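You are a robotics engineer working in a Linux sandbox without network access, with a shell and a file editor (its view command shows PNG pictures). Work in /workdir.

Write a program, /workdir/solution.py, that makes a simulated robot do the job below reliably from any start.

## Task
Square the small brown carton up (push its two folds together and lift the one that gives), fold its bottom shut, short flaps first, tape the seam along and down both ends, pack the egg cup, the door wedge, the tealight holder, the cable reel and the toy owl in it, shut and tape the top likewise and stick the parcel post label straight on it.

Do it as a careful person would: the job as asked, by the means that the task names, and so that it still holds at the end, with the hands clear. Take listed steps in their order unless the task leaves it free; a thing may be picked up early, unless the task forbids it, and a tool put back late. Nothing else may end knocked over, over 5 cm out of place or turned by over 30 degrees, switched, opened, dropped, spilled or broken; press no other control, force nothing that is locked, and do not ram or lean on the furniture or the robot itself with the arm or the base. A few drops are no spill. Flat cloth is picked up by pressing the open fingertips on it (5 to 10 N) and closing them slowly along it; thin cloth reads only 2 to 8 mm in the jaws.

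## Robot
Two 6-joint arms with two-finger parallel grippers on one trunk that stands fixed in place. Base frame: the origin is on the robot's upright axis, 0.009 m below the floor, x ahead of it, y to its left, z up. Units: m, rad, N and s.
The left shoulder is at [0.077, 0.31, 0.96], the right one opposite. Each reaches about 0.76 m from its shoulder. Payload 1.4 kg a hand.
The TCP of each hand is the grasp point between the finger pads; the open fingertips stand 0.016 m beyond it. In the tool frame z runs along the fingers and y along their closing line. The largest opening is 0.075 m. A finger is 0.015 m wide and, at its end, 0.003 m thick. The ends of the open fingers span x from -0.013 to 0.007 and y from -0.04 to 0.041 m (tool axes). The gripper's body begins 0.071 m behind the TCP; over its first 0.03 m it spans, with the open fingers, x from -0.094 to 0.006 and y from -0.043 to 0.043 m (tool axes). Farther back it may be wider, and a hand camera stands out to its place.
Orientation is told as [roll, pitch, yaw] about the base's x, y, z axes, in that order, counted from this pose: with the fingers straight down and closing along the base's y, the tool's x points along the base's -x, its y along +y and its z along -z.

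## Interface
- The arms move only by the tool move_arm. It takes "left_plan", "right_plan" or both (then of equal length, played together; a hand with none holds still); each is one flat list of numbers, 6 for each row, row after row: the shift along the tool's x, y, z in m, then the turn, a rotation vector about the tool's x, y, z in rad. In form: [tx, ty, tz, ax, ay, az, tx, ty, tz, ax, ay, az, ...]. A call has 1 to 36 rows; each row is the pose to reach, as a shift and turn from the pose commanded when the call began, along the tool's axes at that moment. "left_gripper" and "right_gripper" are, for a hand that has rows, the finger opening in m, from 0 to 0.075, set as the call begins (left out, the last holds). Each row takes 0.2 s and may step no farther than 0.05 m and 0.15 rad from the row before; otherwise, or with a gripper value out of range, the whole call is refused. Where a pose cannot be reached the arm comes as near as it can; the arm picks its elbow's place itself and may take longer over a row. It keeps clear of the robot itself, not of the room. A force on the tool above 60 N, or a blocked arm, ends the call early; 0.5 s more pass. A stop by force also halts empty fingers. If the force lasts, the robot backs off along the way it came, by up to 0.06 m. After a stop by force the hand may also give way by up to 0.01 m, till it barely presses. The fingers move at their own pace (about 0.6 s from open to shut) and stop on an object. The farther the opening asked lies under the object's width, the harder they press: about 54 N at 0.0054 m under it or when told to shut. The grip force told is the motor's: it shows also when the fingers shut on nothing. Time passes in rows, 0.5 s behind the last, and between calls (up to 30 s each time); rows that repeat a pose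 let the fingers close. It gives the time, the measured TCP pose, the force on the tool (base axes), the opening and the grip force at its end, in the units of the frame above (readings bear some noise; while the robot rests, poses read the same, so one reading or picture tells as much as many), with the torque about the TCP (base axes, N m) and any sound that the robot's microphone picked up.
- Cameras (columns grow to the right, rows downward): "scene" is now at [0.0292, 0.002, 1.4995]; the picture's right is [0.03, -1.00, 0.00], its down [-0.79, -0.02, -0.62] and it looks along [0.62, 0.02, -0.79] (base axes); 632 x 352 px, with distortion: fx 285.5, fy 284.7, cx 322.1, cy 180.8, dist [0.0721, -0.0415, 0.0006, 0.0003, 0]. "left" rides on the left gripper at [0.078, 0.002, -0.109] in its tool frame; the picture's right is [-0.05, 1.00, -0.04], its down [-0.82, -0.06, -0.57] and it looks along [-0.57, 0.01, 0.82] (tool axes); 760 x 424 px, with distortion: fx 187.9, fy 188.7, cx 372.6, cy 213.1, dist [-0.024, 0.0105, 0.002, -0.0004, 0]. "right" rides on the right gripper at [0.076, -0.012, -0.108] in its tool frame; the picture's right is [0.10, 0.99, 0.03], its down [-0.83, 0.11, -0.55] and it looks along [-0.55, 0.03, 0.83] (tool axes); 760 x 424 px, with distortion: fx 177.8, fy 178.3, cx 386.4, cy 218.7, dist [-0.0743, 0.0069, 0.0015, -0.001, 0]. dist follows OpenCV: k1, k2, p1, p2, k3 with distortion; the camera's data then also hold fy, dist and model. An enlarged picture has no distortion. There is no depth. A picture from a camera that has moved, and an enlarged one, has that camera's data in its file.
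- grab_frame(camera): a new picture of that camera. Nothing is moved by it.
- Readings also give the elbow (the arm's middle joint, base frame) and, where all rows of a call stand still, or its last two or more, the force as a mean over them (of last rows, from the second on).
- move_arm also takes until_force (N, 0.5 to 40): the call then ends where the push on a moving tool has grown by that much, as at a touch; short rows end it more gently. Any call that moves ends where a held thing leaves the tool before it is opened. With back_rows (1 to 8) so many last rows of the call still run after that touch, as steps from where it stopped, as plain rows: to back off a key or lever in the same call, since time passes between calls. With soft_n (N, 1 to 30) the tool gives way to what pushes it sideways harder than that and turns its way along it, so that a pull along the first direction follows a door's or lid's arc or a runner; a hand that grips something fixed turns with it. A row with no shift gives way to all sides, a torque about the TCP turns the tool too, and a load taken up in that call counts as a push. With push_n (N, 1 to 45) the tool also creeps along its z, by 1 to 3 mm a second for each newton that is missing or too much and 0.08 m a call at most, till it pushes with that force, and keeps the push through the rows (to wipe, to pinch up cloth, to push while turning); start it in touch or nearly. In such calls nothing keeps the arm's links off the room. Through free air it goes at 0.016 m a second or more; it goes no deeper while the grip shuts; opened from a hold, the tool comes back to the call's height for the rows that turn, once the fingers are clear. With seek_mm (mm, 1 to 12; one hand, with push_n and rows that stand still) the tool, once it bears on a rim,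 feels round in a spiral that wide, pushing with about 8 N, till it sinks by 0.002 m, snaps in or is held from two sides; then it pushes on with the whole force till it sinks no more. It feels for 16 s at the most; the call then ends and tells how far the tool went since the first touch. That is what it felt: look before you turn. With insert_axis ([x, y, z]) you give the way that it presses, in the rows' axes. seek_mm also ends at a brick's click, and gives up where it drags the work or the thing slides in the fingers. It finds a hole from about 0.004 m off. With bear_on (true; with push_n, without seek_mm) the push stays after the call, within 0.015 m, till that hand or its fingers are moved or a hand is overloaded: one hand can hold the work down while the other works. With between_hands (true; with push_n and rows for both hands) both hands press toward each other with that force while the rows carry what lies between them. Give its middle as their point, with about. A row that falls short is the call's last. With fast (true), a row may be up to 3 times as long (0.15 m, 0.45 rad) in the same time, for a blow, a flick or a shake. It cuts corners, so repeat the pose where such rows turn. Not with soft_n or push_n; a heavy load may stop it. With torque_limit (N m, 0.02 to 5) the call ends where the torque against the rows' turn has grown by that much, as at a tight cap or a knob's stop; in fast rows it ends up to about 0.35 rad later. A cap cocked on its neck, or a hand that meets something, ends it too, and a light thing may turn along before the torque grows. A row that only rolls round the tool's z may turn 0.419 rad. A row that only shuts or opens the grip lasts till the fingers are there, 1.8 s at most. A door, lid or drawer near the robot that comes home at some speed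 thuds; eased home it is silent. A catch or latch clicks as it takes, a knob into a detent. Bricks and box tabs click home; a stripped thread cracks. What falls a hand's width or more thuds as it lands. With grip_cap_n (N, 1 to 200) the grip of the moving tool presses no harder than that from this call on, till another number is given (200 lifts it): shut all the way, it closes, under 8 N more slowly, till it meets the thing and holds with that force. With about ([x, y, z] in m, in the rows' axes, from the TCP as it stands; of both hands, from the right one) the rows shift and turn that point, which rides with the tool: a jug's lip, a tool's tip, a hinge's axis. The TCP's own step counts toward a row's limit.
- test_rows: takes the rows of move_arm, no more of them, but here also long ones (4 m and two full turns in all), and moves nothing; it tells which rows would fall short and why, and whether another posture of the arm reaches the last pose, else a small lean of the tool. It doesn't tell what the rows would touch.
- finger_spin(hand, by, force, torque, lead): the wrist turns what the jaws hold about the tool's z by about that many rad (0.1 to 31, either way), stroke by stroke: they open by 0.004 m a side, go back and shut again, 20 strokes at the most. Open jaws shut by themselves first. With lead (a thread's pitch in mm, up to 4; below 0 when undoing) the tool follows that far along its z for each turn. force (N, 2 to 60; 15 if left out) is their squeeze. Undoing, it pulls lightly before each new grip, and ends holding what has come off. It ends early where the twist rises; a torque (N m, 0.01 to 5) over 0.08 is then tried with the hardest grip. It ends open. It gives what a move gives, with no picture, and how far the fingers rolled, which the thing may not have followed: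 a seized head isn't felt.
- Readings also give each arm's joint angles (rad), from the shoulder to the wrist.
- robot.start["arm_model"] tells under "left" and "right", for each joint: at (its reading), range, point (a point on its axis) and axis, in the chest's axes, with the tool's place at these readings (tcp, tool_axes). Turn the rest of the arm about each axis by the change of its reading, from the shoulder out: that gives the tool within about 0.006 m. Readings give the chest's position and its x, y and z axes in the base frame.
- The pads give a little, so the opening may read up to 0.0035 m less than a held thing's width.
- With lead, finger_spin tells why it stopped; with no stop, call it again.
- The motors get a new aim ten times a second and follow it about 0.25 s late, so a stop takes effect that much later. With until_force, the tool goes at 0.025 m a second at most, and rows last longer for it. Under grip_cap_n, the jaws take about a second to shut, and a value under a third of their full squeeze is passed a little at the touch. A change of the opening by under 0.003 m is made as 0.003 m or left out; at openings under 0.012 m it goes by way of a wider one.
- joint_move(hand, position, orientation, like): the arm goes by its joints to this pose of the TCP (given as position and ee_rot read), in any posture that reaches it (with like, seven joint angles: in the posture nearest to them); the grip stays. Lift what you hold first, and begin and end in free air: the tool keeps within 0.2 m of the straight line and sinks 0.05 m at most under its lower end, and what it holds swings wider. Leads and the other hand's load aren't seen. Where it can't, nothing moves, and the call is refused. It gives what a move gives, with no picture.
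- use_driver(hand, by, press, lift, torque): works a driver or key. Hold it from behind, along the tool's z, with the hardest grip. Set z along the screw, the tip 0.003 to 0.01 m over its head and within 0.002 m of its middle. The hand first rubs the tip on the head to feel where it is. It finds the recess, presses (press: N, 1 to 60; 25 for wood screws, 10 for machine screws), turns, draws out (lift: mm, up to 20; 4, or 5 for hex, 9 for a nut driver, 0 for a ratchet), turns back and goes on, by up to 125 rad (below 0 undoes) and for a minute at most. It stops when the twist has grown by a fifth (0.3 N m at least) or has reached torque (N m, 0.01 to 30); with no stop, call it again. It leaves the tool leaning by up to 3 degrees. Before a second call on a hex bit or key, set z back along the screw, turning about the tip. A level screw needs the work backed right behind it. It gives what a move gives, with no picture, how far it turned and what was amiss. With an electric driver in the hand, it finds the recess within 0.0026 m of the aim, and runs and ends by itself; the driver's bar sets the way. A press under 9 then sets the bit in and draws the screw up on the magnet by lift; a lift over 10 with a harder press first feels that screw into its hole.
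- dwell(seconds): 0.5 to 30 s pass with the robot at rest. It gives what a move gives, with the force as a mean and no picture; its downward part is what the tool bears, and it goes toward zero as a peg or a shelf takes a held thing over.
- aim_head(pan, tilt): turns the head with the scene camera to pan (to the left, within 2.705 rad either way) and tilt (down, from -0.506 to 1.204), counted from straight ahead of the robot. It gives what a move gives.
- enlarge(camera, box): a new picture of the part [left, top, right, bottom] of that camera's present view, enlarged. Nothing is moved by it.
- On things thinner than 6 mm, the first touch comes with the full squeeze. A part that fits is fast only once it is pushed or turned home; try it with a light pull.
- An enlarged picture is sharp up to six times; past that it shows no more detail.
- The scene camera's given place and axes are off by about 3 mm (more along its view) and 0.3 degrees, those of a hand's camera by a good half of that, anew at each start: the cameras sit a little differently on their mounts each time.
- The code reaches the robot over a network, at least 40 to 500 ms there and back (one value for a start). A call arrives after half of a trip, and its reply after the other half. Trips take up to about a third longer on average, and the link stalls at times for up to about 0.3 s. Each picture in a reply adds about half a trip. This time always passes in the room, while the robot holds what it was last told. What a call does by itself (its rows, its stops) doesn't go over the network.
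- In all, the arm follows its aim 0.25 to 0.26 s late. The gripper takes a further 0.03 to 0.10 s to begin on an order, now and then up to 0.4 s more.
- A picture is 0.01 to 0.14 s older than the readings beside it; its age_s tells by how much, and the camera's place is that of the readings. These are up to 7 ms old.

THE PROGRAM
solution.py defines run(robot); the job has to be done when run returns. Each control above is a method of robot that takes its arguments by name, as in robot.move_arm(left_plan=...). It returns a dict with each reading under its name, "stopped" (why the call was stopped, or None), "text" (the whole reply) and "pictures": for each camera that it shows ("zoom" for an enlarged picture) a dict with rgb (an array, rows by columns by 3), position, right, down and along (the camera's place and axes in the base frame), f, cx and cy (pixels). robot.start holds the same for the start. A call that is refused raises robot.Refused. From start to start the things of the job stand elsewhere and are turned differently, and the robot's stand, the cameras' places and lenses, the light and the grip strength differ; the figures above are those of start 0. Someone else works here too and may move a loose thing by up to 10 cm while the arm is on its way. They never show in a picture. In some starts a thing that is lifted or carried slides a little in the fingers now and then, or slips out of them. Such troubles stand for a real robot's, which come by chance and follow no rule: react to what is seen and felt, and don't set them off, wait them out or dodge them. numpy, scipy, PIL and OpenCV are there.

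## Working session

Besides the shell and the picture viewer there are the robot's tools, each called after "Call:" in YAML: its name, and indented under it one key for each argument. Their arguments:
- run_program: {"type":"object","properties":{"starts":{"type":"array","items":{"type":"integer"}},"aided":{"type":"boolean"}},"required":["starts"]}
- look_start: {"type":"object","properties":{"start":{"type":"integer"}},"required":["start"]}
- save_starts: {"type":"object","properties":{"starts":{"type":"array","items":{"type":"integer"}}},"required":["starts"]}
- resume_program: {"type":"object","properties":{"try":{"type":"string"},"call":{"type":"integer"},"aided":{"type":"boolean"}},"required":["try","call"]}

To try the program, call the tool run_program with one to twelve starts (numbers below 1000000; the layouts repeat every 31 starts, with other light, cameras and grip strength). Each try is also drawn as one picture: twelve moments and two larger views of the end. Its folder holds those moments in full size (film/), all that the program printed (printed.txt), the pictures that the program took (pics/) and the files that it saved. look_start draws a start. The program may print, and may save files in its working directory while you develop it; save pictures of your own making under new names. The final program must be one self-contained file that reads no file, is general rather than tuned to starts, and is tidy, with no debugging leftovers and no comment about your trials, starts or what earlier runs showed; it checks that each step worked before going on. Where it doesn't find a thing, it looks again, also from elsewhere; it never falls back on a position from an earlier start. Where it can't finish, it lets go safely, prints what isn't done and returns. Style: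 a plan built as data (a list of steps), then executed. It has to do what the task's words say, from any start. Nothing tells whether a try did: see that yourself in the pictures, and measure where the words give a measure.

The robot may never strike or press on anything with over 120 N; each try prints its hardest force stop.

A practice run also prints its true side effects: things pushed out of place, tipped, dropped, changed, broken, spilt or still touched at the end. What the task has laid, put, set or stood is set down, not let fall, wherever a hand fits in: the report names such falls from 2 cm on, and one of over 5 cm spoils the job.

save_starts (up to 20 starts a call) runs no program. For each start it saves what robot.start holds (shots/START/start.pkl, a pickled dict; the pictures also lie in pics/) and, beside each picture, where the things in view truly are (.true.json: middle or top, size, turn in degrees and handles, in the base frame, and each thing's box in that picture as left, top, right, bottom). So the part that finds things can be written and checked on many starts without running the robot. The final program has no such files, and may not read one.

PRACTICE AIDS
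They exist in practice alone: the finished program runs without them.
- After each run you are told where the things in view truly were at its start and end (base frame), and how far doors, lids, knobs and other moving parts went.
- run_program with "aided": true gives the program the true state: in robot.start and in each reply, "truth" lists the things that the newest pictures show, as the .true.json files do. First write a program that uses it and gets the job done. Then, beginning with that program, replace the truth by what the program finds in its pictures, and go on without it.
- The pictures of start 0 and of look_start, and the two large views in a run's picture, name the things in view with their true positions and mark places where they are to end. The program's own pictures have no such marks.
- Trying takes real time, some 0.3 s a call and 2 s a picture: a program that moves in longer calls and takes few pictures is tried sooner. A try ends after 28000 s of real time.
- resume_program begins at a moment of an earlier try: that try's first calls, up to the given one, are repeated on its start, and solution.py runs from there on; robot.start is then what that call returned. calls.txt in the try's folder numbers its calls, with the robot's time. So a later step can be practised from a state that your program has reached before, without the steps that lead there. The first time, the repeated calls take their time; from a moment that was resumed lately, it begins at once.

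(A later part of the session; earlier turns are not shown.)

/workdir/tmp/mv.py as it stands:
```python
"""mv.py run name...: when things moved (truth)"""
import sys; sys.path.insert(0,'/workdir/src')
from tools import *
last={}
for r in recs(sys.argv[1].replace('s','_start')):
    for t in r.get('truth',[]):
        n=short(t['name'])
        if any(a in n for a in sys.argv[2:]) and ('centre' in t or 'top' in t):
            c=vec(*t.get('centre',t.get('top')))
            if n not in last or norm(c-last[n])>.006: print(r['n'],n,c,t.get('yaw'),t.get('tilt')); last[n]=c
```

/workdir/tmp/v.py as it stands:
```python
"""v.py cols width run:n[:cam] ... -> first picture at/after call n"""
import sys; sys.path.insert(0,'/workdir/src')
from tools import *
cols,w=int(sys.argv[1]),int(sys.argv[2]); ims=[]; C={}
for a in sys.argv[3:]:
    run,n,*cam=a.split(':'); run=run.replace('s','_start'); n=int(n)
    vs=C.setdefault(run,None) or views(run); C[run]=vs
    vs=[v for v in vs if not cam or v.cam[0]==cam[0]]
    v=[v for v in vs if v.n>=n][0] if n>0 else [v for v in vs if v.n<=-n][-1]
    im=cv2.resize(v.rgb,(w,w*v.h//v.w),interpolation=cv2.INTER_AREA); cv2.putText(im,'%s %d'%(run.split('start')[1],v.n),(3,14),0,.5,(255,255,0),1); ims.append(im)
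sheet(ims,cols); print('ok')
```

```bash
cd /workdir && cat src/label.py; ./lg 074_start1030 170 | grep -av '^carton\|^ true' | grep -a -A70 'stick the label on attempt 0' | grep -av '^gun' | head -64; cd tmp; python3 mv.py 074s1030 label | tail -30
```

```text
from pack import *  # LOCAL

# ---------------------------------------------------------------- the label

LABEL_BITE = 0.014


def label_grip(label, side, slant, pitch, slope=0):
    """The hand on the label's end, which it bends up by pitch, while the label rises by slope from its other end."""
    point = label.at(LABEL_LENGTH / 2, 0, 0) - (LABEL_LENGTH - LABEL_BITE) * leaning(label.R[:, 0], (90 - slope) * DEG)
    R = label.R @ rot(LEFT, pitch * DEG) @ rot(UP, slant * DEG)
    return fingertips(point, R[:, 0], side * R[:, 1])


def label_place(lid, end, flap):
    return lid * Pose([0, 0.033 * flap, 0], rot(UP, end * DEG))


def plan_label(bench, label, turns):
    """The hand, grip, place and turn of the carton that suit both taking the label and laying it."""
    rig, lid, plans = bench.rig, bench.carton.lid(), []
    for hand, side, slant in itertools.product(HANDS, (1, -1), (0, -20, 20, -40, 40)):
        def taking(pitch):
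            pose = label_grip(label, side, slant, pitch)
            return [pose.moved(-0.035 * label.R[:, 0]), pose, label_grip(label, side, slant, pitch, 50).moved(0.04 * UP)]

        def laying(pitch, end, flap, turn):
            place = label_place(lid.turned(UP, turn * DEG), end, flap)
            pose = label_grip(place, side, slant, pitch, 5)
            return [label_grip(place, side, slant, pitch, pitch + 15).moved(0.03 * UP), pose, pose.back(0.04)]

        take, first = choose(rig, hand, {(pitch,): pitch / 100 for pitch in (4, 12, 20, 28, 36)}, taking, 0.036,
                             [rig.obstacles['feeder']] * 3, ('feeder', 'arm'))
        options = {(pitch, end, flap, turn): pitch / 100 + (flap > 0) / 10 + (turn != 0) * 5
                   for pitch, end, flap, turn in itertools.product((22, 32, 42), (0, 180), (-1, 1), turns)
                   if rig.arm[hand].side * heading(bearing(lid.R[:, 0]) + (turn + end) * DEG)[1] > -0.2}
        lay, second = choose(rig, hand, options, laying, 0.015, None, ('carton', 'arm'))
        plans.append((first + second + abs(slant) / 150, hand, (side, slant), take[0], lay))
    log('label plan', min(plans))  # DEV
    return min(plans)[1:]


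def peel_label(bench, hand, *grip):
    rig, label = bench.rig, bench.label
    rig.travel(hand, label_grip(label, *grip).moved(0.03 * (UP - label.R[:, 0])), 0.036)
    require(norm((bench.see_label() or label).p - label.p) < 0.015, 'the label has been moved')
    label = label.moved(see_label_shift(rig.look(hand), bench.level, label)) * Pose(0.002 * bench.attempt * AHEAD)
    pose = label_grip(label, *grip)
    for gap in (0.03, 0.014):
        rig.move({hand: pose.moved(-gap * label.R[:, 0])}, step=0.01, rest=1)
    rig.move({hand: pose.moved(rig.lag(hand) + rig.random.normal(0, rig.whim / 120, 3))}, step=0.01, rest=1)
    rig.grip(hand, 0, 6, grip_cap_n=30)
    rig.move({hand: [label_grip(label, *grip, slope) for slope in (15, 30, 50)]}, step=0.006)
    rig.move({hand: rig.aim[hand].moved(0.04 * UP)}, step=0.006, rest=1)
    bench.load[hand] = 'label'
    rig.held[hand] = np.c_[rig.aim[hand].local([label.at(u, v, 0.097 - u) for u in (0.045, 0.015) for v in (-0.02, 0.02)]), [0.025] * 4]


def dabs(aims):
    """Presses on one spot after another; wiping would drag the carton along."""
    return [row for aim in aims for row in (eased(aim, 0.012), eased(aim), aim, aim, aim, eased(aim), eased(aim, 0.012))]


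def lay_label(bench, hand, grip, pitch, end, flap):
    """Lays the label on, free end first; the other hand presses it down and pins it while the fingers draw out."""
    rig, presser, place = bench.rig, OTHER[hand], label_place(bench.carton.lid(), end, flap)
    rig.travel(hand, label_grip(place, *grip, pitch, pitch + 15).moved(0.03 * UP))
    seen = bench.see_label()
    if seen and norm(seen.p - bench.label.p) < 0.05:
        bench.load[hand] = rig.held[hand] = None
        raise Failed('the label has stayed on its feeder')
    bench.confirm_carton()
    rig.true_up(hand)
    rig.held[hand] = None
    rig.move({hand: [label_grip(place, *grip, pitch, slope) for slope in np.linspace(pitch + 15, 4, 5)]}, step=0.006, rest=1)
    spots = [Touch(place.at(u, 0, 0), -8 * UP) for u in np.linspace(0.05, -0.05, 8)]
    aims = steer(rig, {presser: spots[:5]}, [bench.carton.panels()] * 5)[presser]
    bring(rig, {presser: eased(aims[0], 0.025)})
    rig.move({presser: dabs(aims)[:-2] + [Aim(aims[-1], -20 * UP)]}, step=0.008, rest=1)
    rig.grip(hand, 0.012)
    bench.load[hand] = None
    rig.move({hand: rig.aim[hand].back(0.05)}, step=0.004, rest=1)
    rig.park(hand)
    rest = [Aim(aims[-1].moved(spot.point - spots[4].point), spot.force) for spot in spots[4:]]
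    rig.move({presser: dabs(rest)[4:] + [eased(rest[-1], 0.04)]}, step=0.008)
    rig.park()


def label_on_lid(bench):
    lid = bench.find_carton().lid()
    label = see_label(bench.view_of(lid.p, 0.25), bench.level, lid.p[2], lid.R[:, 0])
    return lid.inv() * label if label and norm(label.p - lid.p) < 0.09 else None


def stick_label(bench):
    if not (bench.attempt and 'label' not in bench.load.values() and label_on_lid(bench)):
        if 'label' not in bench.load.values():
            turn = plan_label(bench, bench.find_label(), range(-90, 90, 15))[-1][-1]
            set_carton(bench, bench.spot, bearing(bench.carton.pose.R[:, 0]) + turn * DEG, 0.03)
            bench.rig.park()
            bench.find_carton()
            hand, grip, pitch, lay = plan_label(bench, bench.find_label(), [0])
            bench.label_plan = hand, grip, *lay[:3]
            peel_label(bench, hand, *grip, pitch)
        lay_label(bench, *bench.label_plan)
    label = label_on_lid(bench)
    log('label on lid', label)  # DEV
    require(label and abs(bearing(label.R[:, 0])) < 10 * DEG, 'the label does not lie straight on the carton')
===== stick the label on attempt 0 call 754 t 2256.3 cpu 82
label [0.631 -0.154 0.815 173.6] 0.0004
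label plan ((7.906066159638329), 'left', (-1, -20), 4, (22, 0, -1, 0))
label [0.631 -0.155 0.815 173.8] 0.0004
label plan ((7.881288473519474), 'left', (-1, -20), 4, (22, 0, -1, 0))
label [0.632 -0.155 0.815 173.7] 0.0002
label shift [0 0 0] 1.0000
label None 1.0000
XXXXX the carton has been moved call 770
>> [-0.5 -0.2 -0.1] [-0.8 -1.9 23.3] [0.496, -0.197, 0.792] -90.0 90
===== stick the label on attempt 1 call 774 t 2292.4 cpu 84
label [0.667 0.030 0.816 -175.0] 0.0111
steer 0.2 r 0,1,0,0,0
label None 1.0000
label on lid None
XXXXX the label does not lie straight on the carton call 791
>> [-0.8 -0.5 -2.9] [-1.1 -1.4 22.7] [0.495, -0.189, 0.792] -91.0 90
===== stick the label on attempt 2 call 794 t 2355.2 cpu 85
label None 1.0000
label [0.631 -0.154 0.815 173.6] 0.0004
label plan ((7.954764243520573), 'left', (-1, 0), 20, (22, 0, -1, 0))
steer 0.4 l 1,1 r 1,1
label [0.631 -0.155 0.815 173.7] 0.0004
label plan ((8.107143704029168), 'left', (-1, -20), 4, (22, 0, -1, 0))
label [0.632 -0.155 0.815 173.7] 0.0002
label shift [0 0 0] 1.0000
label [0.663 0.036 0.816 171.2] 0.0114
steer 0.5 r 1,1,1,1,0
label None 1.0000
label on lid None
XXXXX the label does not lie straight on the carton call 835
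>> [-0.9 0 -0.9] [-0.5 -1.2 21.6] [0.496, -0.181, 0.792] -101.0 90
===== stick the label on attempt 3 call 838 t 2490.1 cpu 107
label None 1.0000
label [0.631 -0.154 0.815 173.6] 0.0004
label plan ((8.640235666784408), 'right', (1, 0), 36, (42, 180, -1, 0))
steer 0.6 l 2,1 r 1,1
 !! the right forearm leant on something, up to 14 N
label [0.631 -0.155 0.815 173.7] 0.0004
label plan ((7.956886348176985), 'right', (1, 0), 36, (22, 180, -1, 0))
label [0.632 -0.155 0.815 173.5] 0.0002
label shift [-1 -3 -3] 0.0006
label [0.631 -0.154 0.815 173.6] 0.0004
XXXXX the label has stayed on its feeder call 863
>> [-0.2 0.8 5.1] [-11.8 -14.2 3.6] [0.471, -0.199, 0.792] -102.0 90
===== stick the label on attempt 3 call 867 t 2548.2 cpu 109
label None 1.0000
label [0.631 -0.154 0.815 173.6] 0.0004
label plan ((7.786579209171052), 'right', (1, 0), 36, (32, 180, -1, 0))
label [0.631 -0.155 0.815 173.7] 0.0004
label plan ((8.162822547236077), 'right', (1, 0), 36, (32, 180, -1, 0))
label [0.632 -0.155 0.815 173.5] 0.0002
label shift [-3 -2 -1] 0.0006
label [0.631 -0.154 0.815 173.6] 0.0004
XXXXX the label has stayed on its feeder call 883
>> [-0.1 0.1 0 ] [-7.5 -13 5.9] [0.47, -0.195, 0.792] -101.0 90
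===== stick the label on attempt 3 call 887 t 2580.6 cpu 110
label None 1.0000
label [0.631 -0.154 0.815 173.6] 0.0004
label plan ((8.145693781587132), 'right', (1, 0), 36, (22, 180, -1, 0))
label [0.631 -0.155 0.815 173.7] 0.0004
label plan ((7.600335714334327), 'right', (1, 0), 36, (32, 180, -1, 0))
label [0.632 -0.154 0.815 173.3] 0.0002
label shift [0 -4 -2] 0.0007
1 parcel post label [ 0.629 -0.154  0.814] -96.0 0
16 label feeder [ 0.655 -0.157  0.777] -96.0 0
899 parcel post label [ 0.635 -0.169  0.816] -98.0 0
900 parcel post label [ 0.661 -0.168  0.844] -98.0 32
901 parcel post label [ 0.654 -0.167  0.872] -98.0 48
902 parcel post label [ 0.383 -0.149  0.9  ] -12.0 45
905 parcel post label [ 0.374 -0.158  0.907] -13.0 46
906 parcel post label [ 0.381 -0.161  0.853] -13.0 0
913 parcel post label [ 0.38  -0.164  0.844] -13.0 0
```

```bash
cd /workdir && ./lg 074_start1030 170 | grep -a 'label shift' >/dev/null; grep -a -B3 'label shift' runs/074_start1030/log.txt | grep -a '^#' | tr '\n' ' '; python3 tmp/v.py 3 640 074s1030:-761:s 074s1030:-762:l 074s1030:-769:s 074s1030:-777:s 074s1030:-857:r 074s1030:-860:s; grep -a -A3 '^#76[0-9] move\|^#85[0-9] move' runs/074_start1030/log.txt | grep -a '^#\|^     ' | cut -c1-130 | head -50; grep -n "def see_label_shift" -A22 src/find.py; grep -ah 'label plan' runs/07[24]*/log.txt | cut -c1-90 | awk 'NR%2==0' | sed 's/np.float64//'
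```

```text
#760 enlarge t=None {'camera': 'scene', 'box': [237, 117, 338, 174]} #761 grab_frame t=None {'camera': 'left'} #811 enlarge t=None {'camera': 'scene', 'box': [237, 117, 338, 174]} #812 grab_frame t=None {'camera': 'left'} #854 enlarge t=None {'camera': 'scene', 'box': [237, 117, 338, 174]} #855 grab_frame t=None {'camera': 'right'} #874 enlarge t=None {'camera': 'scene', 'box': [237, 117, 338, 174]} #875 grab_frame t=None {'camera': 'right'} #894 enlarge t=None {'camera': 'scene', 'box': [237, 117, 338, 174]} #895 grab_frame t=None {'camera': 'right'} ok
#762 move_arm t=2270.7 
     l [0.5499 -0.1432 0.8555 | -91.1 4.9 63.3] F[-1.4, 1.2, 4.2] w0.0357
#763 move_arm t=2271.9 
     l [0.5609 -0.1496 0.8556 | -91.4 4.9 62.7] F[-2.7, 1.4, 3.4] w0.0357
#764 move_arm t=2273.2 
     l [0.5762 -0.1466 0.8580 | -93.2 5.5 62.3] F[-2.0, 0.7, 5.4] w0.0357
#765 move_arm t=2276.3 {'grip_cap_n': 30, 'left_gripper': 0.0}
     l [0.5764 -0.1468 0.8576 | -93.4 5.7 62.2] F[-1.7, 0.7, 4.9] w0.0000
#766 move_arm t=2280.5 
     l [0.6078 -0.1460 0.8795 | -85.3 1.3 64.0] F[-0.4, 0.3, -1.1] w0.0000
#767 move_arm t=2282.8 
     l [0.6110 -0.1470 0.9247 | -85.9 1.5 64.0] F[0.8, -1.1, -0.9] w0.0000
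#768 move_arm t=2288.2 
     l [0.3737 -0.1493 0.9480 | -69.4 6.3 -17.2] F[-0.9, 0.4, 0.3] w0.0000
#769 enlarge t=None {'camera': 'scene', 'box': [237, 117, 338, 174]}
#850 move_arm t=2517.0 
     r [0.1063 -0.5133 0.9859 | 0.4 -0.3 -75.0] F[0.7, -0.4, 0.5] w0.0000
     !! the right forearm leant on something, up to 14 N
#851 enlarge t=None {'camera': 'scene', 'box': [206, 136, 421, 255]}
#853 move_arm t=2522.6 {'right_gripper': 0.036}
     r [0.5543 -0.1378 0.8492 | 54.7 0.1 -96.5] F[0.3, 0.0, 0.8] w0.0361
#854 enlarge t=None {'camera': 'scene', 'box': [237, 117, 338, 174]}
#856 move_arm t=2524.7 
     r [0.5738 -0.1360 0.8461 | 59.9 3.3 -97.1] F[-2.1, -0.6, 4.8] w0.0357
#857 move_arm t=2526.0 
     r [0.5819 -0.1387 0.8393 | 59.0 2.4 -96.9] F[-6.2, -0.6, 5.3] w0.0357
#858 move_arm t=2527.4 
     r [0.5886 -0.1422 0.8390 | 61.2 4.5 -94.2] F[-7.1, 0.2, 9.1] w0.0357
#859 move_arm t=2530.3 {'grip_cap_n': 30, 'right_gripper': 0.0}
     r [0.5863 -0.1506 0.8243 | 59.1 3.1 -94.9] F[-2.2, 1.1, 4.1] w0.0000
#860 move_arm t=2534.9 
     r [0.6206 -0.1495 0.8777 | 53.6 -0.3 -96.8] F[-0.2, 0.7, -1.4] w0.0000
352:def see_label_shift(view, level, label):
353-    """How far from this pose a hand's camera sees the label, if it is high enough over it to tell."""
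354-    fits = [fit_hulls(view, [patch], lambda x: [label.moved(x).at(LABEL_HULL)], np.full(3, 0.008))
355-            for patch in paper(view, level, label.p[2], 0.003, 0.016) if norm(patch.pose.p - label.p) < 0.05]
356-    shift, misfit = min(fits, key=lambda fit: fit[1], default=(0, 1))
357-    log('label shift', np.round(label.R.T @ (shift + np.zeros(3)) * 1000), '%.4f' % misfit)  # DEV
358-    return shift if misfit < 0.0015 and norm(shift) < 0.02 and view.pose.p[2] > label.p[2] + 0.06 else np.zeros(3)
359-
360-
361-def see_leaflet(view, level):
362-    """A box round the leaflet on its stand."""
363-    corners = vec(*[(x, y, z) for x, z in ((0, 0), (0.12, 0.265)) for y in (-0.21, 0.21)])
364-    for patch in paper(view, level, level, 0.08, 2):
365-        if patch.pose.p[0] > 0.6:
366-            def pose(x):
367-                return level_pose(patch.points[:, 0].min() + x[0], patch.pose.p[1] + x[1], level, x[2])
368-
369-            x, misfit = fit_hulls(view, [patch], lambda x: [pose(x).at(corners)], vec(.2, .2, .5))
370-            log('leaflet', pose(x), '%.4f' % misfit)  # DEV
371-            if misfit < 0.04:
372-                return Box(pose(x) * Pose([0.06, 0, 0.133], rot(LEFT, 24 * DEG)), (0.008, 0.215, 0.15))
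373-    return None
374-
label plan ((1.1412918176726876), 'left', (-1, -20), 28, (22, 0, -1, 0))
label plan ((0.3933333333333333), 'right', (1, -20), 4, (22, 180, -1, 0))
label plan ((3.98411361458723), 'right', (1, 0), 12, (32, 180, -1, 0))
label plan ((1.0585146603080526), 'left', (-1, -20), 28, (22, 0, -1, 0))
label plan ((0.8792408591817871), 'left', (-1, -20), 28, (22, 0, -1, 0))
label plan ((0.3933333333333333), 'right', (1, -20), 4, (22, 180, -1, 0))
label plan ((1.4438523220933273), 'right', (1, 0), 36, (42, 180, -1, 0))
label plan ((0.3933333333333333), 'right', (1, -20), 4, (22, 180, -1, 0))
label plan ((0.7081605726693733), 'left', (-1, -20), 28, (22, 0, -1, 0))
label plan ((0.6019647291969874), 'left', (-1, 0), 28, (22, 0, -1, 0))
label plan ((0.9390224883242159), 'left', (-1, -20), 28, (22, 0, -1, 0))
label plan ((7.881288473519474), 'left', (-1, -20), 4, (22, 0, -1, 0))
label plan ((8.107143704029168), 'left', (-1, -20), 4, (22, 0, -1, 0))
label plan ((7.956886348176985), 'right', (1, 0), 36, (22, 180, -1, 0))
label plan ((8.162822547236077), 'right', (1, 0), 36, (32, 180, -1, 0))
label plan ((7.600335714334327), 'right', (1, 0), 36, (32, 180, -1, 0))
label plan ((7.606091219149952), 'right', (1, -20), 36, (32, 180, -1, 0))
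label plan ((0.7379293155348178), 'right', (1, -20), 28, (22, 180, 1, 0))
label plan ((0.509778506261535), 'left', (-1, -20), 12, (22, 0, -1, 0))
label plan ((5.498064453914202), 'right', (1, 0), 36, (42, 180, -1, 0))
```

View /workdir/tmp/a.png

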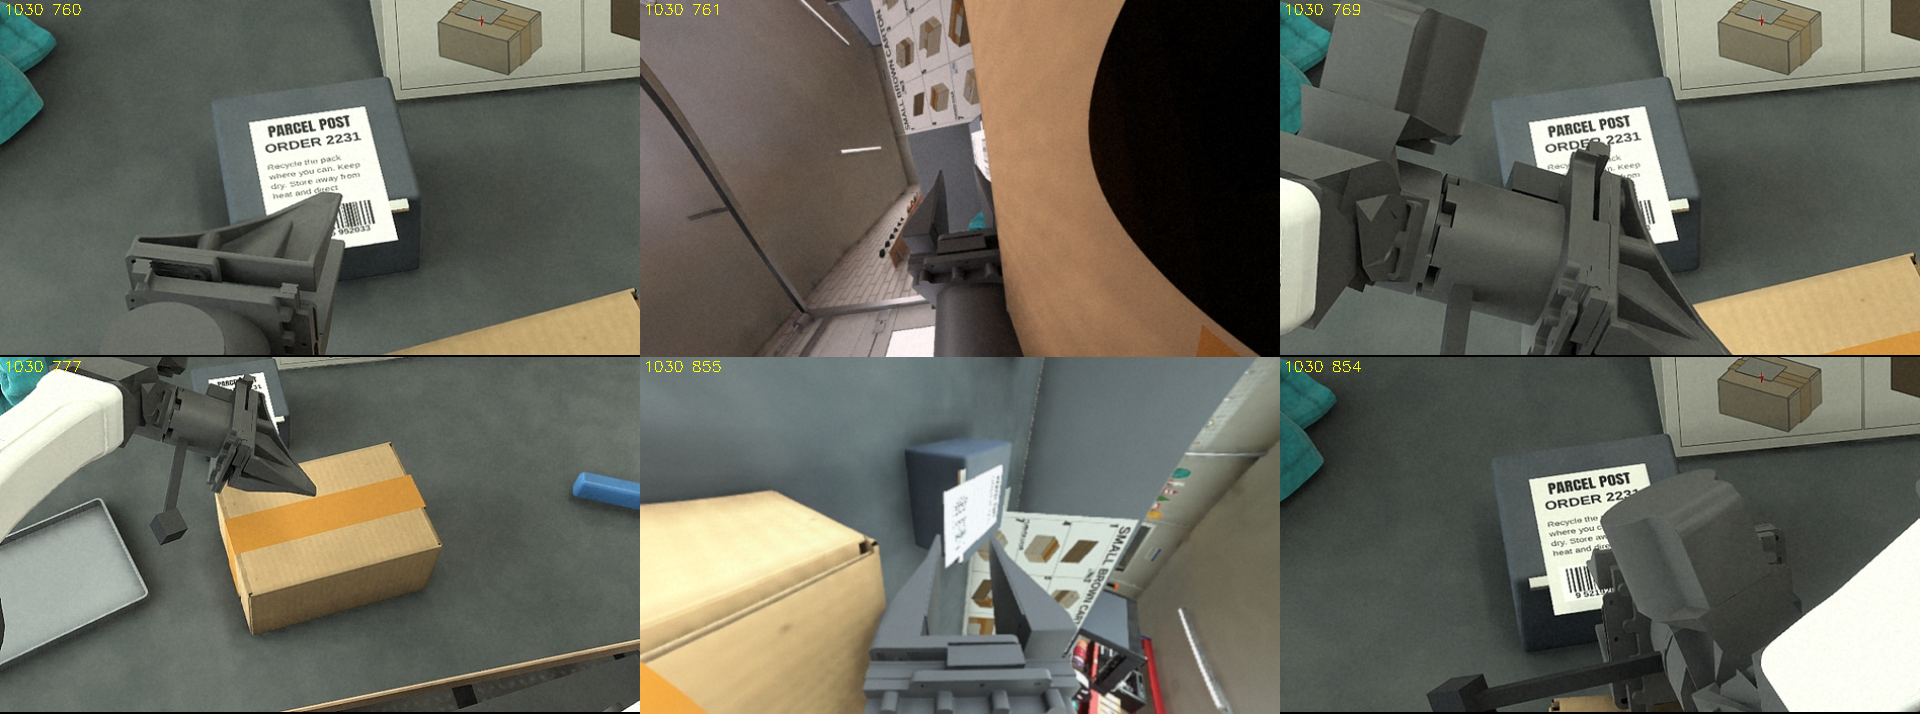

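```bash
cd /workdir && for r in runs/07[024]_start*; do grep -a -B2 'leant\|rammed\|struck' $r/log.txt | grep -a '^#\|leant\|rammed\|struck' | sed 's/t=.*//' | tr '\n' ' ' | sed "s|^|$(basename $r) |" | sed 's/  */ /g' | cut -c1-400; echo; done | grep -a .; grep -a 'leant' runs/071_*/calls.txt | head; echo; ./lg 074_start1032 200 | grep -av '^carton\|^ true' | grep -a -A75 'tape the bottom seam from one end attempt 0' | cut -c1-190; cd tmp; python3 mv.py 074s1032 gun | awk '$1>200 && $1<310'
```

```text
070_start16 #444 move_arm !! the right forearm leant on something, up to 7 N 
070_start58 !! the right forearm leant on something, up to 7 N 
072_start1012 !! the right forearm leant on something, up to 8 N 
072_start1022 !! the right forearm leant on something, up to 5 N | stops so far: 2 
074_start1026 !! the right forearm leant on something, up to 15 N !! the right forearm leant on something, up to 21 N #275 move_arm !! the right forearm leant on something, up to 23 N #276 move_arm !! the right forearm leant on something, up to 22 N #277 move_arm !! the right forearm leant on something, up to 22 N !! the right forearm leant on something, up to 5 N 
074_start1028 #443 move_arm !! the right forearm leant on something, up to 5 N #444 move_arm !! the right forearm leant on something, up to 7 N 
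074_start1030 !! the right forearm leant on something, up to 11 N !! the right forearm leant on something, up to 13 N #302 move_arm !! the right forearm leant on something, up to 8 N #303 move_arm !! the right forearm leant on something, up to 4 N #850 move_arm !! the right forearm leant on something, up to 14 N 
074_start1037 !! the right forearm leant on something, up to 17 N | stops so far: 1 | stopped in row 3 (right hand): the arm was blocked; the commanded pose is now the measured one 

===== tape the bottom seam from one end attempt 0 call 191 t 756.0 cpu 21
gun [0.354 -0.696 0.760 49.9] 1.40 [2788, 4517]
gun [0.353 -0.694 0.760 49.8] 1.42 [2770, 4634]
gun [0.357 -0.700 0.760 50.4] 1.46 [0, 13690]
hover tape gun [4 -6 0] 0.7
take right tape gun 0.021 0.023 [0 -2 2]
choose lay_strip l [20, 50] 0.95 
 !! heard: thud | stopped in row 20 (right hand): the held thing left the tool; the commanded pose is now the measured one
XXXXX the move was stopped: stopped in row 20 (right hand): the held thing left the tool; the commanded pose is now the measured one call 203
>> [-0.1 -0.8 -1.1] [0.1 -0.2 -4.8] [0.321, -0.264, 0.86] -94.0 90
===== tape the bottom seam from one end attempt 1 call 208 t 801.7 cpu 23
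gun [0.421 -0.716 0.762 | -90.0 22.0 -83.6] 1.31 [4191, 4206]
choose move_gun 1 [0.360 -0.700 0.760 50.0] [-5 32 1] [-5.0, 0.0, 1.0] 1.08 [1.6 4.1 0 ]
gun [0.422 -0.715 0.762 | -90.0 22.0 -83.3] 1.31 [6267, 6273]
gun [0.426 -0.716 0.762 | -90.0 22.0 -82.6] 1.43 [2145, 12000]
hover tape gun [4 0 0] 0.8
take right tape gun 0.035 0.023 [1 -1 0]
 !! stopped in row 4 (right hand): the held thing left the tool; the commanded pose is now the measured one
XXXXX the move was stopped: stopped in row 4 (right hand): the held thing left the tool; the commanded pose is now the measured one call 217
>> [0.5 -0.3 1.4] [1 -1.2 -5.9] [0.321, -0.264, 0.86] -94.0 90
===== tape the bottom seam from one end attempt 2 call 226 t 832.2 cpu 26
gun [0.454 -0.737 0.760 -127.6] 1.39 [1250, 6345]
choose move_gun 1 [0.360 -0.700 0.760 50.0] [5 -24 1] [5.0, 0.0, 1.0] 0.67 [1.3 3.7 0 ]
gun [0.454 -0.736 0.760 -127.9] 1.38 [1280, 9682]
gun [0.461 -0.741 0.760 -127.3] 1.41 [106, 11597]
hover tape gun [6 -5 0] 0.6
take right tape gun 0.028 0.023 [4 4 20]
gun [0.361 -0.696 0.760 52.0] 1.40 [2795, 5959]
gun [0.362 -0.696 0.760 51.2] 1.40 [2898, 6077]
gun [0.366 -0.701 0.760 52.3] 1.45 [0, 12241]
hover tape gun [5 -6 0] 1.1
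take right tape gun 0.022 0.023 [7 3 12]
choose lay_strip l [30, 50] 1.16 [0.1 0.1]
grasp [-6.3 -13.4 -2.6] 0.012
fine [-4.3 -1.1 4.8] 0.000 0.003
>> ('holding', ([-0.084 , -0.005 , -0.008])) [-0.7 0.2 -24.4] [20.4 -4 -9.2] [0.317, -0.262, 0.86] -95.0 90
held [-112 -2 0 108 -5 0] 0.70
>> [0.097 -0.003 0.012] [-2.3 0.9 -20.7] [14.7 14.6 -21.4] [0.317, -0.259, 0.86] -95.0 90
>> [0.115 0.013 0.011 ] [-1.9 0.9 -21.2] [20.3 16.3 -27.4] [0.333, -0.26, 0.859] -95.0 90
 !! stops so far: 1 | stopped in row 21 (left hand): the arm was blocked (hand on something outside); the commanded pose is now the measured one
XXXXX the move was stopped: stopped in row 21 (left hand): the arm was blocked (hand on something outside); the commanded pose is now the measured one call 262
>> [-0.1 0.1 0.1] [0.4 -0.2 -5 ] [0.321, -0.259, 0.86] -95.0 90
 !! stops so far: 1
 !! stops so far: 1
 !! stops so far: 1
 !! stops so far: 1
 !! stops so far: 1
 !! stops so far: 1
 !! left hand out of reach, approached as far as the arm can: row 34 (row 34: joint 4 at its end (1 is at the shoulder); short by 0.02 m and 0.07 rad) | stops so far: 1
XXXXX the move was stopped: out of reach call 270
>> [0.1 0 0.2] [0 -7.4 -13 ] [0.376, -0.241, 0.86] -83.0 90
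 !! stops so far: 1
 !! stops so far: 1
 !! stops so far: 1
===== tape the bottom seam from one end attempt 3 call 275 t 948.9 cpu 31
gun [0.399 -0.712 0.760 45.0] 1.43 [2190, 7169]
choose move_gun 1 [0.360 -0.700 0.760 50.0] [15 8 1] [15.0, 0.0, 1.0] 0.16 [0.8 3.2 0 ]
gun [0.400 -0.712 0.760 44.8] 1.43 [2249, 7272]
 !! stops so far: 1
gun [0.404 -0.718 0.760 45.8] 1.40 [256, 6413]
hover tape gun [5 -7 0] 1.0
 !! stops so far: 1
 !! stops so far: 1
 !! stops so far: 1
 !! stops so far: 1
take right tape gun 0.0 0.023 [34 -27 53]
 !! stops so far: 1
XXXXX the tape gun is not in the hand call 284
>> [0.1 0.3 -1.3] [2.1 -9.5 -10.3] [0.376, -0.241, 0.86] -83.0 90
 !! right hand out of reach, approached as far as the arm can: row 3 (row 3: the arm can't take that pose from this posture; short by 0.011 m and 0.017 rad) | stops so far: 1
XXXXX the move was stopped: out of reach call 286
>> [0 0 0.2] [0.2 -0.5 -0.4] [0.376, -0.241, 0.86] -83.0 90
 !! stops so far: 1
 !! stops so far: 1
===== tape the bottom seam from one end attempt 3 call 290 t 973.4 cpu 34
gun [0.398 -0.711 0.760 45.2] 1.44 [2262, 7216]
201 blue tape gun [ 0.399 -0.71   0.889] -155.0 38
206 blue tape gun [ 0.411 -0.629  0.783] 96.0 90
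216 blue tape gun [ 0.417 -0.63   0.783] 101.0 90
217 blue tape gun [ 0.429 -0.631  0.794] 75.0 51
219 blue tape gun [ 0.431 -0.627  0.808] 75.0 53
220 blue tape gun [ 0.435 -0.628  0.828] 76.0 54
221 blue tape gun [ 0.437 -0.632  0.794] 76.0 56
223 blue tape gun [ 0.502 -0.66   0.762] 53.0 0
235 blue tape gun [ 0.511 -0.666  0.814] 52.0 13
236 blue tape gun [ 0.325 -0.777  0.79 ] -130.0 11
238 blue tape gun [ 0.325 -0.788  0.769] -129.0 6
240 blue tape gun [ 0.324 -0.786  0.762] -128.0 0
251 blue tape gun [ 0.322 -0.787  0.819] -129.0 1
252 blue tape gun [ 0.401 -0.706  0.889] -156.0 38
254 blue tape gun [ 0.386 -0.533  1.006] 87.0 90
260 blue tape gun [ 0.373 -0.487  1.018] 97.0 87
261 blue tape gun [ 0.381 -0.481  1.023] 90.0 91
262 blue tape gun [ 0.37  -0.418  1.071] 114.0 82
264 blue tape gun [ 0.379 -0.424  1.091] 103.0 86
265 blue tape gun [ 0.35  -0.806  0.854] -129.0 7
266 blue tape gun [ 0.355 -0.812  0.806] -129.0 7
267 blue tape gun [ 0.352 -0.797  0.776] -128.0 3
268 blue tape gun [ 0.352 -0.796  0.762] -134.0 0
299 blue tape gun [ 0.35  -0.794  0.825] -134.0 4
300 blue tape gun [ 0.313 -0.782  0.803] -131.0 4
301 blue tape gun [ 0.316 -0.785  0.769] -131.0 3
302 blue tape gun [ 0.316 -0.782  0.763] -131.0 3
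```

```bash
cd /workdir && ls && wc -l src/*.py && cat mk && cat sub.py && ls tries 2>/dev/null | tail -15
```

```text
dry
exp
lg
mk
mont.py
old
pics
runs
shots
solution.py
src
start0
sub.py
tmp
zs
   225 src/bench.py
    47 src/carry.py
   110 src/dev.py
    58 src/fake.py
   410 src/find.py
   149 src/fold.py
   205 src/handle.py
     1 src/head.py
   247 src/kin.py
   108 src/label.py
    82 src/main.py
   136 src/pack.py
   280 src/rig.py
   204 src/see.py
   142 src/square.py
   242 src/tape.py
    78 src/tools.py
   143 src/touch.py
  2867 total
#!/usr/bin/env python3
"""mk [final] [STOP=n] [FAILS=n] [SOFT=a,b] [RESUME=run:call] [EXTRA=exp/x.py] -> solution.py"""
import sys,re
o=dict(a.split('=',1) for a in sys.argv[1:] if '=' in a); final='final' in sys.argv
parts=['head','kin','rig','see','find','touch','bench']+([] if final else ['dev'])+['handle','square','fold','carry','tape','pack','label','main']
out=[]
for n in parts:
    out.append(''.join(l for l in open(f'/workdir/src/{n}.py') if '# LOCAL' not in l and not(final and '# DEV' in l)).strip('\n')+'\n')
s=out[0]+'\n\n'.join(out[1:])
if not final:
    r=o.get('RESUME'); r=r and (r.split(':')[0],int(r.split(':')[1]))
    if r: s=s.replace('Bench(Rig(robot))','Bench(type("R",(),dict(robot=robot)))')
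    s+='\nSTOP,FAILS,SOFT,RESUME=%s,%s,%r,%r\n'%(o.get('STOP',99),o.get('FAILS',99),[x for x in o.get('SOFT','').split(',') if x],r)
    s+='_run=run\ndef run(robot):\n    try: _run(robot)\n    except SystemExit: pass\n    except Exception:\n        import traceback; log(traceback.format_exc()); print("CRASH")\n    robot.aim_head(pan=2.6,tilt=-.5)\n'
    if 'EXTRA' in o: s+=open(o['EXTRA']).read()
open('/workdir/solution.py','w').write(s); compile(s,'solution.py','exec')
def sub(f,a,b,n=1):
    f='/workdir/src/'+f+'.py'; s=open(f).read(); assert a in s,(f,a); open(f,'w').write(s.replace(a,b) if n==0 else s.replace(a,b,n))
```

```bash
cd /workdir && cat src/carry.py
```

```text
from fold import *  # LOCAL

# ---------------------------------------------------------------- taking things up and laying them down


def before(pose, gap):
    """Where the open fingers come to a pose from: from above, or from the side if one of them goes under the thing."""
    return pose.back(gap) if abs(pose.R[2, 1]) > 0.7 else pose.moved(gap * UP)


def opening_for(pose, width):
    return min(0.075, width + 0.033 - 0.017 * pose.R[2, 1] ** 2)


def take_up(bench, hand, name, find, grip, width, squeeze):
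    """Comes over a thing, looks once more from there, and lifts it. grip(thing) is the hand's pose on what find() gave."""
    rig, pose = bench.rig, grip(find())
    opening = opening_for(pose, width)
    rig.travel(hand, before(pose, 0.07), opening)
    planned, pose = pose, grip(find(hand))
    log('hover', name, np.round((pose.p - planned.p) * 1000), '%.1f' % (pose.angle_to(planned) / DEG))  # DEV
    require(max(norm(pose.p - planned.p), 0.06 * pose.angle_to(planned)) < 0.02 + 0.008 * bench.attempt, 'the %s has been moved' % name)
    if norm(rig.aim[hand].p - pose.p) > 0.15:
        rig.travel(hand, before(pose, 0.07))
    rig.move({hand: before(pose, 0.04)}, step=0.015)
    rig.true_up(hand)
    rig.move({hand: pose.moved(-0.004 * UP)}, step=0.012, rest=1)
    rig.grip(hand, 0, 7, grip_cap_n=squeeze)
    log('take', hand, name, rig.width(hand), '%.4f' % width, np.round((rig.pose(hand).p - pose.p) * 1000))  # DEV
    if not 0.5 * width < rig.width(hand) < width + 0.015:
        rig.grip(hand, opening)
        raise Failed('the %s is not in the hand' % name)
    bench.hold(hand, name, pose)
    rig.move({hand: pose.moved(0.07 * UP)}, step=0.015, rest=1)
    bench.confirm_load(hand)


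def lay_down(bench, hand, pose):
    """Sets what the hand holds down on the table, with the hand in this pose."""
    rig = bench.rig
    rig.travel(hand, pose.moved(0.05 * UP))
    bench.confirm_load(hand)
    rig.move({hand: pose.moved(-0.003 * UP)}, step=0.008, rest=1)
    bench.let_go(hand, pose)
    rig.move({hand: pose.moved(-0.002 * UP)}, rest=2)
    rig.grip(hand, opening_for(pose, rig.width(hand)))
    rig.move({hand: before(pose, 0.075)}, step=0.015)
```

```bash
cd /workdir && cat src/handle.py
```

```text
from bench import *  # LOCAL

# ---------------------------------------------------------------- moving the carton

ACROSS = -90 * DEG
PINCHES = [(slant, side) for slant in range(-50, 51, 10) for side in (1, -1) if slant * side <= 20]


def bring(rig, goals, openings=None):
    """Takes the hands to these poses, one after the other; a hand that is in the way makes room and comes second."""
    def go(hand):
        rig.travel(hand, goals[hand], openings[hand] if openings else 0.0)

    first, *second = goals
    q = rig.arm[first].inverse([goals[first]])[0]
    if second and rig.room(first, q)[0] < min(0.03, rig.room(first, q, None, ['arm'])[0]):
        rig.park(*second)
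    go(first)
    for hand in second:
        try:
            go(hand)
        except NoWay:
            rig.park(first)
            go(hand)
            go(first)


def take_hold(bench, ways):
    """Comes to the first touch of each hand."""
    bring(bench.rig, {h: eased(way[0], 0.022) for h, way in ways.items()})
    bench.confirm_carton()
    bench.rig.move({h: [eased(way[0]), way[0]] for h, way in ways.items()}, step=0.012, turn=0.09, rest=1)


def let_off(rig, ways, gap=0.025):
    rig.move({h: [eased(way[-1]), eased(way[-1], gap)] for h, way in ways.items()}, step=0.012)


def shove(bench, spot, turn, repeats=0):
    """Slides and turns the standing carton between two fingertips, low enough not to tip it; a repeat presses harder and aims farther."""
    rig, carton = bench.rig, bench.carton
    shift, turn = np.r_[spot[:2] - carton.pose.p[:2], 0], turn + repeats * np.clip(turn / 2, -0.08, 0.08)
    shares = np.linspace(0, 1, 2 + int(max(abs(turn) / (18 * DEG), norm(shift) / 0.06)))
    cartons = [carton.at(carton.pose.turned(UP, s * turn).moved(s * shift)) for s in shares]
    halfway = carton.at(carton.pose.turned(UP, turn / 2))
    left = min(range(4), key=lambda side: halfway.on_wall(side, 1)[1][1])
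    height = np.clip(bench.level + 0.1 - carton.pose.p[2], -0.022, 0.025)
    touches = {h: [Touch(*c.on_wall(side, 5 + 0.6 * repeats, height)) for c in cartons] for h, side in zip(HANDS, (left, left ^ 1))}
    ways = steer(rig, touches, [c.panels() for c in cartons])
    take_hold(bench, ways)
    bench.expect(cartons[-1])
    rig.move(ways, step=0.012, turn=0.09, rest=2)
    let_off(rig, ways)
    bench.find_carton()


def lead(rig, hand, way, opening, squeeze):
    """Of these poses, the first leads to a pinch and the last two away from it; the thing is led along the others."""
    rig.move({hand: way[1]}, step=0.015, rest=1)
    rig.grip(hand, 0, 6, grip_cap_n=squeeze)
    try:
        rig.move({hand: way[2:-2]}, step=0.012, turn=0.08, rest=2)
    finally:
        rig.grip(hand, opening)
    rig.move({hand: way[-2]}, step=0.008, rest=2)
    rig.move({hand: way[-1]}, step=0.015)
    rig.park()


def lead_by_flap(bench, options, poses, result, scenes=None):
    """One hand leads the carton by a flap, along the poses(*option) that suit it best."""
    rig = bench.rig
    picks = {h: choose(rig, h, options, poses, 0.003, scenes, ('carton', 'arm')) for h in HANDS}
    hand = min(picks, key=lambda h: picks[h][1])
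    way = poses(*picks[hand][0])
    log('choose lead', hand, np.round(picks[hand][0], 3).tolist(), '%.2f' % picks[hand][1])  # DEV
    rig.park(OTHER[hand])
    rig.travel(hand, way[0], 0.05)
    bench.confirm_carton()
    bench.expect(result, bench.carton)
    lead(rig, hand, way, 0.05, 25)
    bench.find_carton()


def draw(bench, spot, turn):
    """Slides and turns the carton by a flap; as long as both its ends are open, a squeeze would flatten it again."""
    carton = bench.carton
    goal = carton.at(carton.pose.turned(UP, turn).moved(np.r_[spot[:2] - carton.pose.p[:2], 0]))

    def poses(flap, slant, side):
        along = carton.wall(flap).R[:, 0]
        start = Pose(carton.on_flap(flap, 0)[0], axes(leaning(along, slant * DEG), side * along))
        end = goal.pose * carton.pose.inv() * start
        return [start.moved(0.055 * UP), start, end, end, end.moved(0.055 * UP)]

    lead_by_flap(bench, {(flap, slant, side): abs(slant) / 100 + 5 * abs(carton.flaps[1, flap])
                         for flap in range(4) for slant, side in PINCHES}, poses, goal)


def set_carton(bench, spot, yaw=ACROSS, slack=0.02):
    """Brings the carton to this spot and turn by the shorter way."""
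    for repeats in range(5):
        pose = bench.carton.pose
        turn = wrap(yaw - bearing(pose.R[:, 0]), math.pi)
        if norm(spot[:2] - pose.p[:2]) < slack and abs(turn) < 5.5 * slack:
            return
        if bench.carton.flaps.max() > 70 * DEG:
            shove(bench, spot, turn, repeats)
        else:
            draw(bench, spot, turn)
        slack *= 1.2
    raise Failed('the carton does not stay where it is put')


def half_turn(bench):
    """Turns the carton till its taped end, passing on the robot's side, is on the left."""
    bench.find_carton()
    for count in range(6):
        lid = bench.carton.lid()
        end = max((1, -1), key=lambda end: taped(bench.view, bench.level, lid, np.outer((.05, .065, .08, .095), end * AHEAD)).sum())
        to_go = (bearing(end * lid.R[:, 0]) / DEG - 30) % 360 - 60
        if to_go < 60:
            return set_carton(bench, bench.spot)
        shove(bench, bench.spot, ((132 if to_go > 150 else 42) - to_go) * DEG, max(0, count - 1))
        bench.rig.park()
        bench.find_carton()
    raise Failed('the carton does not turn')


def lay_over(bench, spot):
    """Lifts the standing carton by a fingertip on each end wall, near the robot's side; its weight and their twist lay it over.

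    It comes down going forward, so that the table sweeps its flaps back if it has not turned all the way."""
    rig, carton = bench.rig, bench.carton
    axis, pivot = heading(bearing(carton.pose.R[:, 0])), vec(0, -0.041, -0.003)
    poses = []
    for share, short, angle, rise in ((0, 0, 0, 0), (0.2, 0.016, 12, 0.035), (0.7, 0.056, 45, 0.07), (1, 0.08, 80, 0.07), (1, 0.07, 90, 0.025),
                                      (1, 0, 90, -0.01)):
        turned = carton.pose.turned(axis, -angle * DEG, carton.pose.at(pivot))
        poses.append(turned.moved(np.r_[share * (spot[:2] - carton.pose.at(pivot)[:2]), rise] - short * AHEAD))
    touches = {hand: [Touch(pose.at(pivot - side * (Carton.LENGTH / 2 + Carton.BOARD) * AHEAD), 9.2 * side * axis, twist=-side * pose.angle_to(before))
                      for before, pose in zip(poses[:1] + poses, poses)] for hand, side in zip(HANDS, (1, -1))}
    ways = steer(rig, touches, [carton.at(pose).panels() for pose in poses])
    take_hold(bench, ways)
    bench.expect(carton.at(poses[-1]).resting(bench.level), carton)
    state(bench, (0, [np.round((rig.pose(h).p - rig.aim[h].p) * 1000) for h in HANDS]))  # DEV
    rig.move(ways, step=0.01, turn=0.1, rest=1)
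    state(bench, (5, [np.round((rig.pose(h).p - rig.aim[h].p) * 1000) for h in HANDS]))  # DEV
    let_off(rig, ways)


def stand_up(bench, spot):
    """Pinches the lying carton's upper flap on the robot's side and raises that end till the carton stands."""
    carton = bench.carton
    axis = heading(bearing(carton.pose.R[:, 0]))
    ahead = np.cross(UP, axis)
    pinch = carton.pose.local(carton.pose.p - 0.108 * ahead + (Carton.WIDTH + Carton.BOARD) / 2 * UP)
    shift = np.r_[vec(max(spot[0] - 0.02, 0.385), spot[1]) - carton.pose.p[:2], 0]

    def raised(angle, lift=0.0):
        pose = carton.pose.turned(axis, -angle * DEG).moved(min(1, angle / 55) * shift - 0.06 * math.sin(2 * angle * DEG) * ahead)
        return carton.at(pose).resting(bench.level + lift)

    stages = {angle: raised(angle, 0.012 * (0 < angle < 90)).pose for angle in (0, 12, 25, 32, 39, 45, 60, 65, 70, 80, 90)}

    def poses(first, last, slant, side):
        def pinching(angle, pitch):
            along = rot(axis, -pitch * DEG) @ ahead
            return Pose(stages[angle].at(pinch), axes(math.cos(slant * DEG) * along + math.sin(slant * DEG) * axis, side * axis))

        start, end = pinching(0, first), pinching(90, last).moved(0.02 * ahead)
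        return [start.moved(-0.047 * ahead + first * 5e-4 * (ahead + UP)), start, pinching(first, first), pinching(45, 45), pinching(last, last),
                pinching(last, last).moved(-0.012 * UP), end, end.moved(0.05 * UP)]

    lead_by_flap(bench, {(first, last, slant, side): (first / 48) ** 2 + (90 - last) / 100 + abs(slant) / 200
                         for first in (12, 25, 32, 39) for last in (60, 65, 70, 80) for slant, side in PINCHES}, poses, raised(90))
    require(abs(bench.carton.pose.R[2, 2]) > 0.9, 'the carton does not stand')


def stand_bottom_up(bench):
    if abs(bench.carton.pose.R[2, 2]) < 0.9:
        stand_up(bench, bench.spot)


def quarter_turns(bench):
    """Finds the half taped carton and tells how far it has been turned over."""
    bench.rig.park()
    pose = bench.find_carton().pose
    turns = see_quarter_turns(bench.view, bench.level, bench.carton)
    log('quarter turns', turns)  # DEV
    pose = Pose(pose.p, rot(UP, bearing(pose.R[:, 0])) @ rot(AHEAD, -turns * 90 * DEG))
    bench.expect(Carton(pose, 90 * DEG, np.outer((0, 90 * DEG), np.ones(4))).resting(bench.level))
    bench.find_carton()
    return turns


def turn_over(bench):
    spot = vec(max(0.455, bench.spot[0] + 0.01), bench.spot[1] - 0.06)
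    if quarter_turns(bench) == 0:
        set_carton(bench, bench.spot, ACROSS, 0.03)
        lay_over(bench, spot)
    if quarter_turns(bench) == 1:
        set_carton(bench, spot, ACROSS, 0.06)
        stand_up(bench, bench.packing_spot)
    require(quarter_turns(bench) == 2, 'the carton has not turned over')
```

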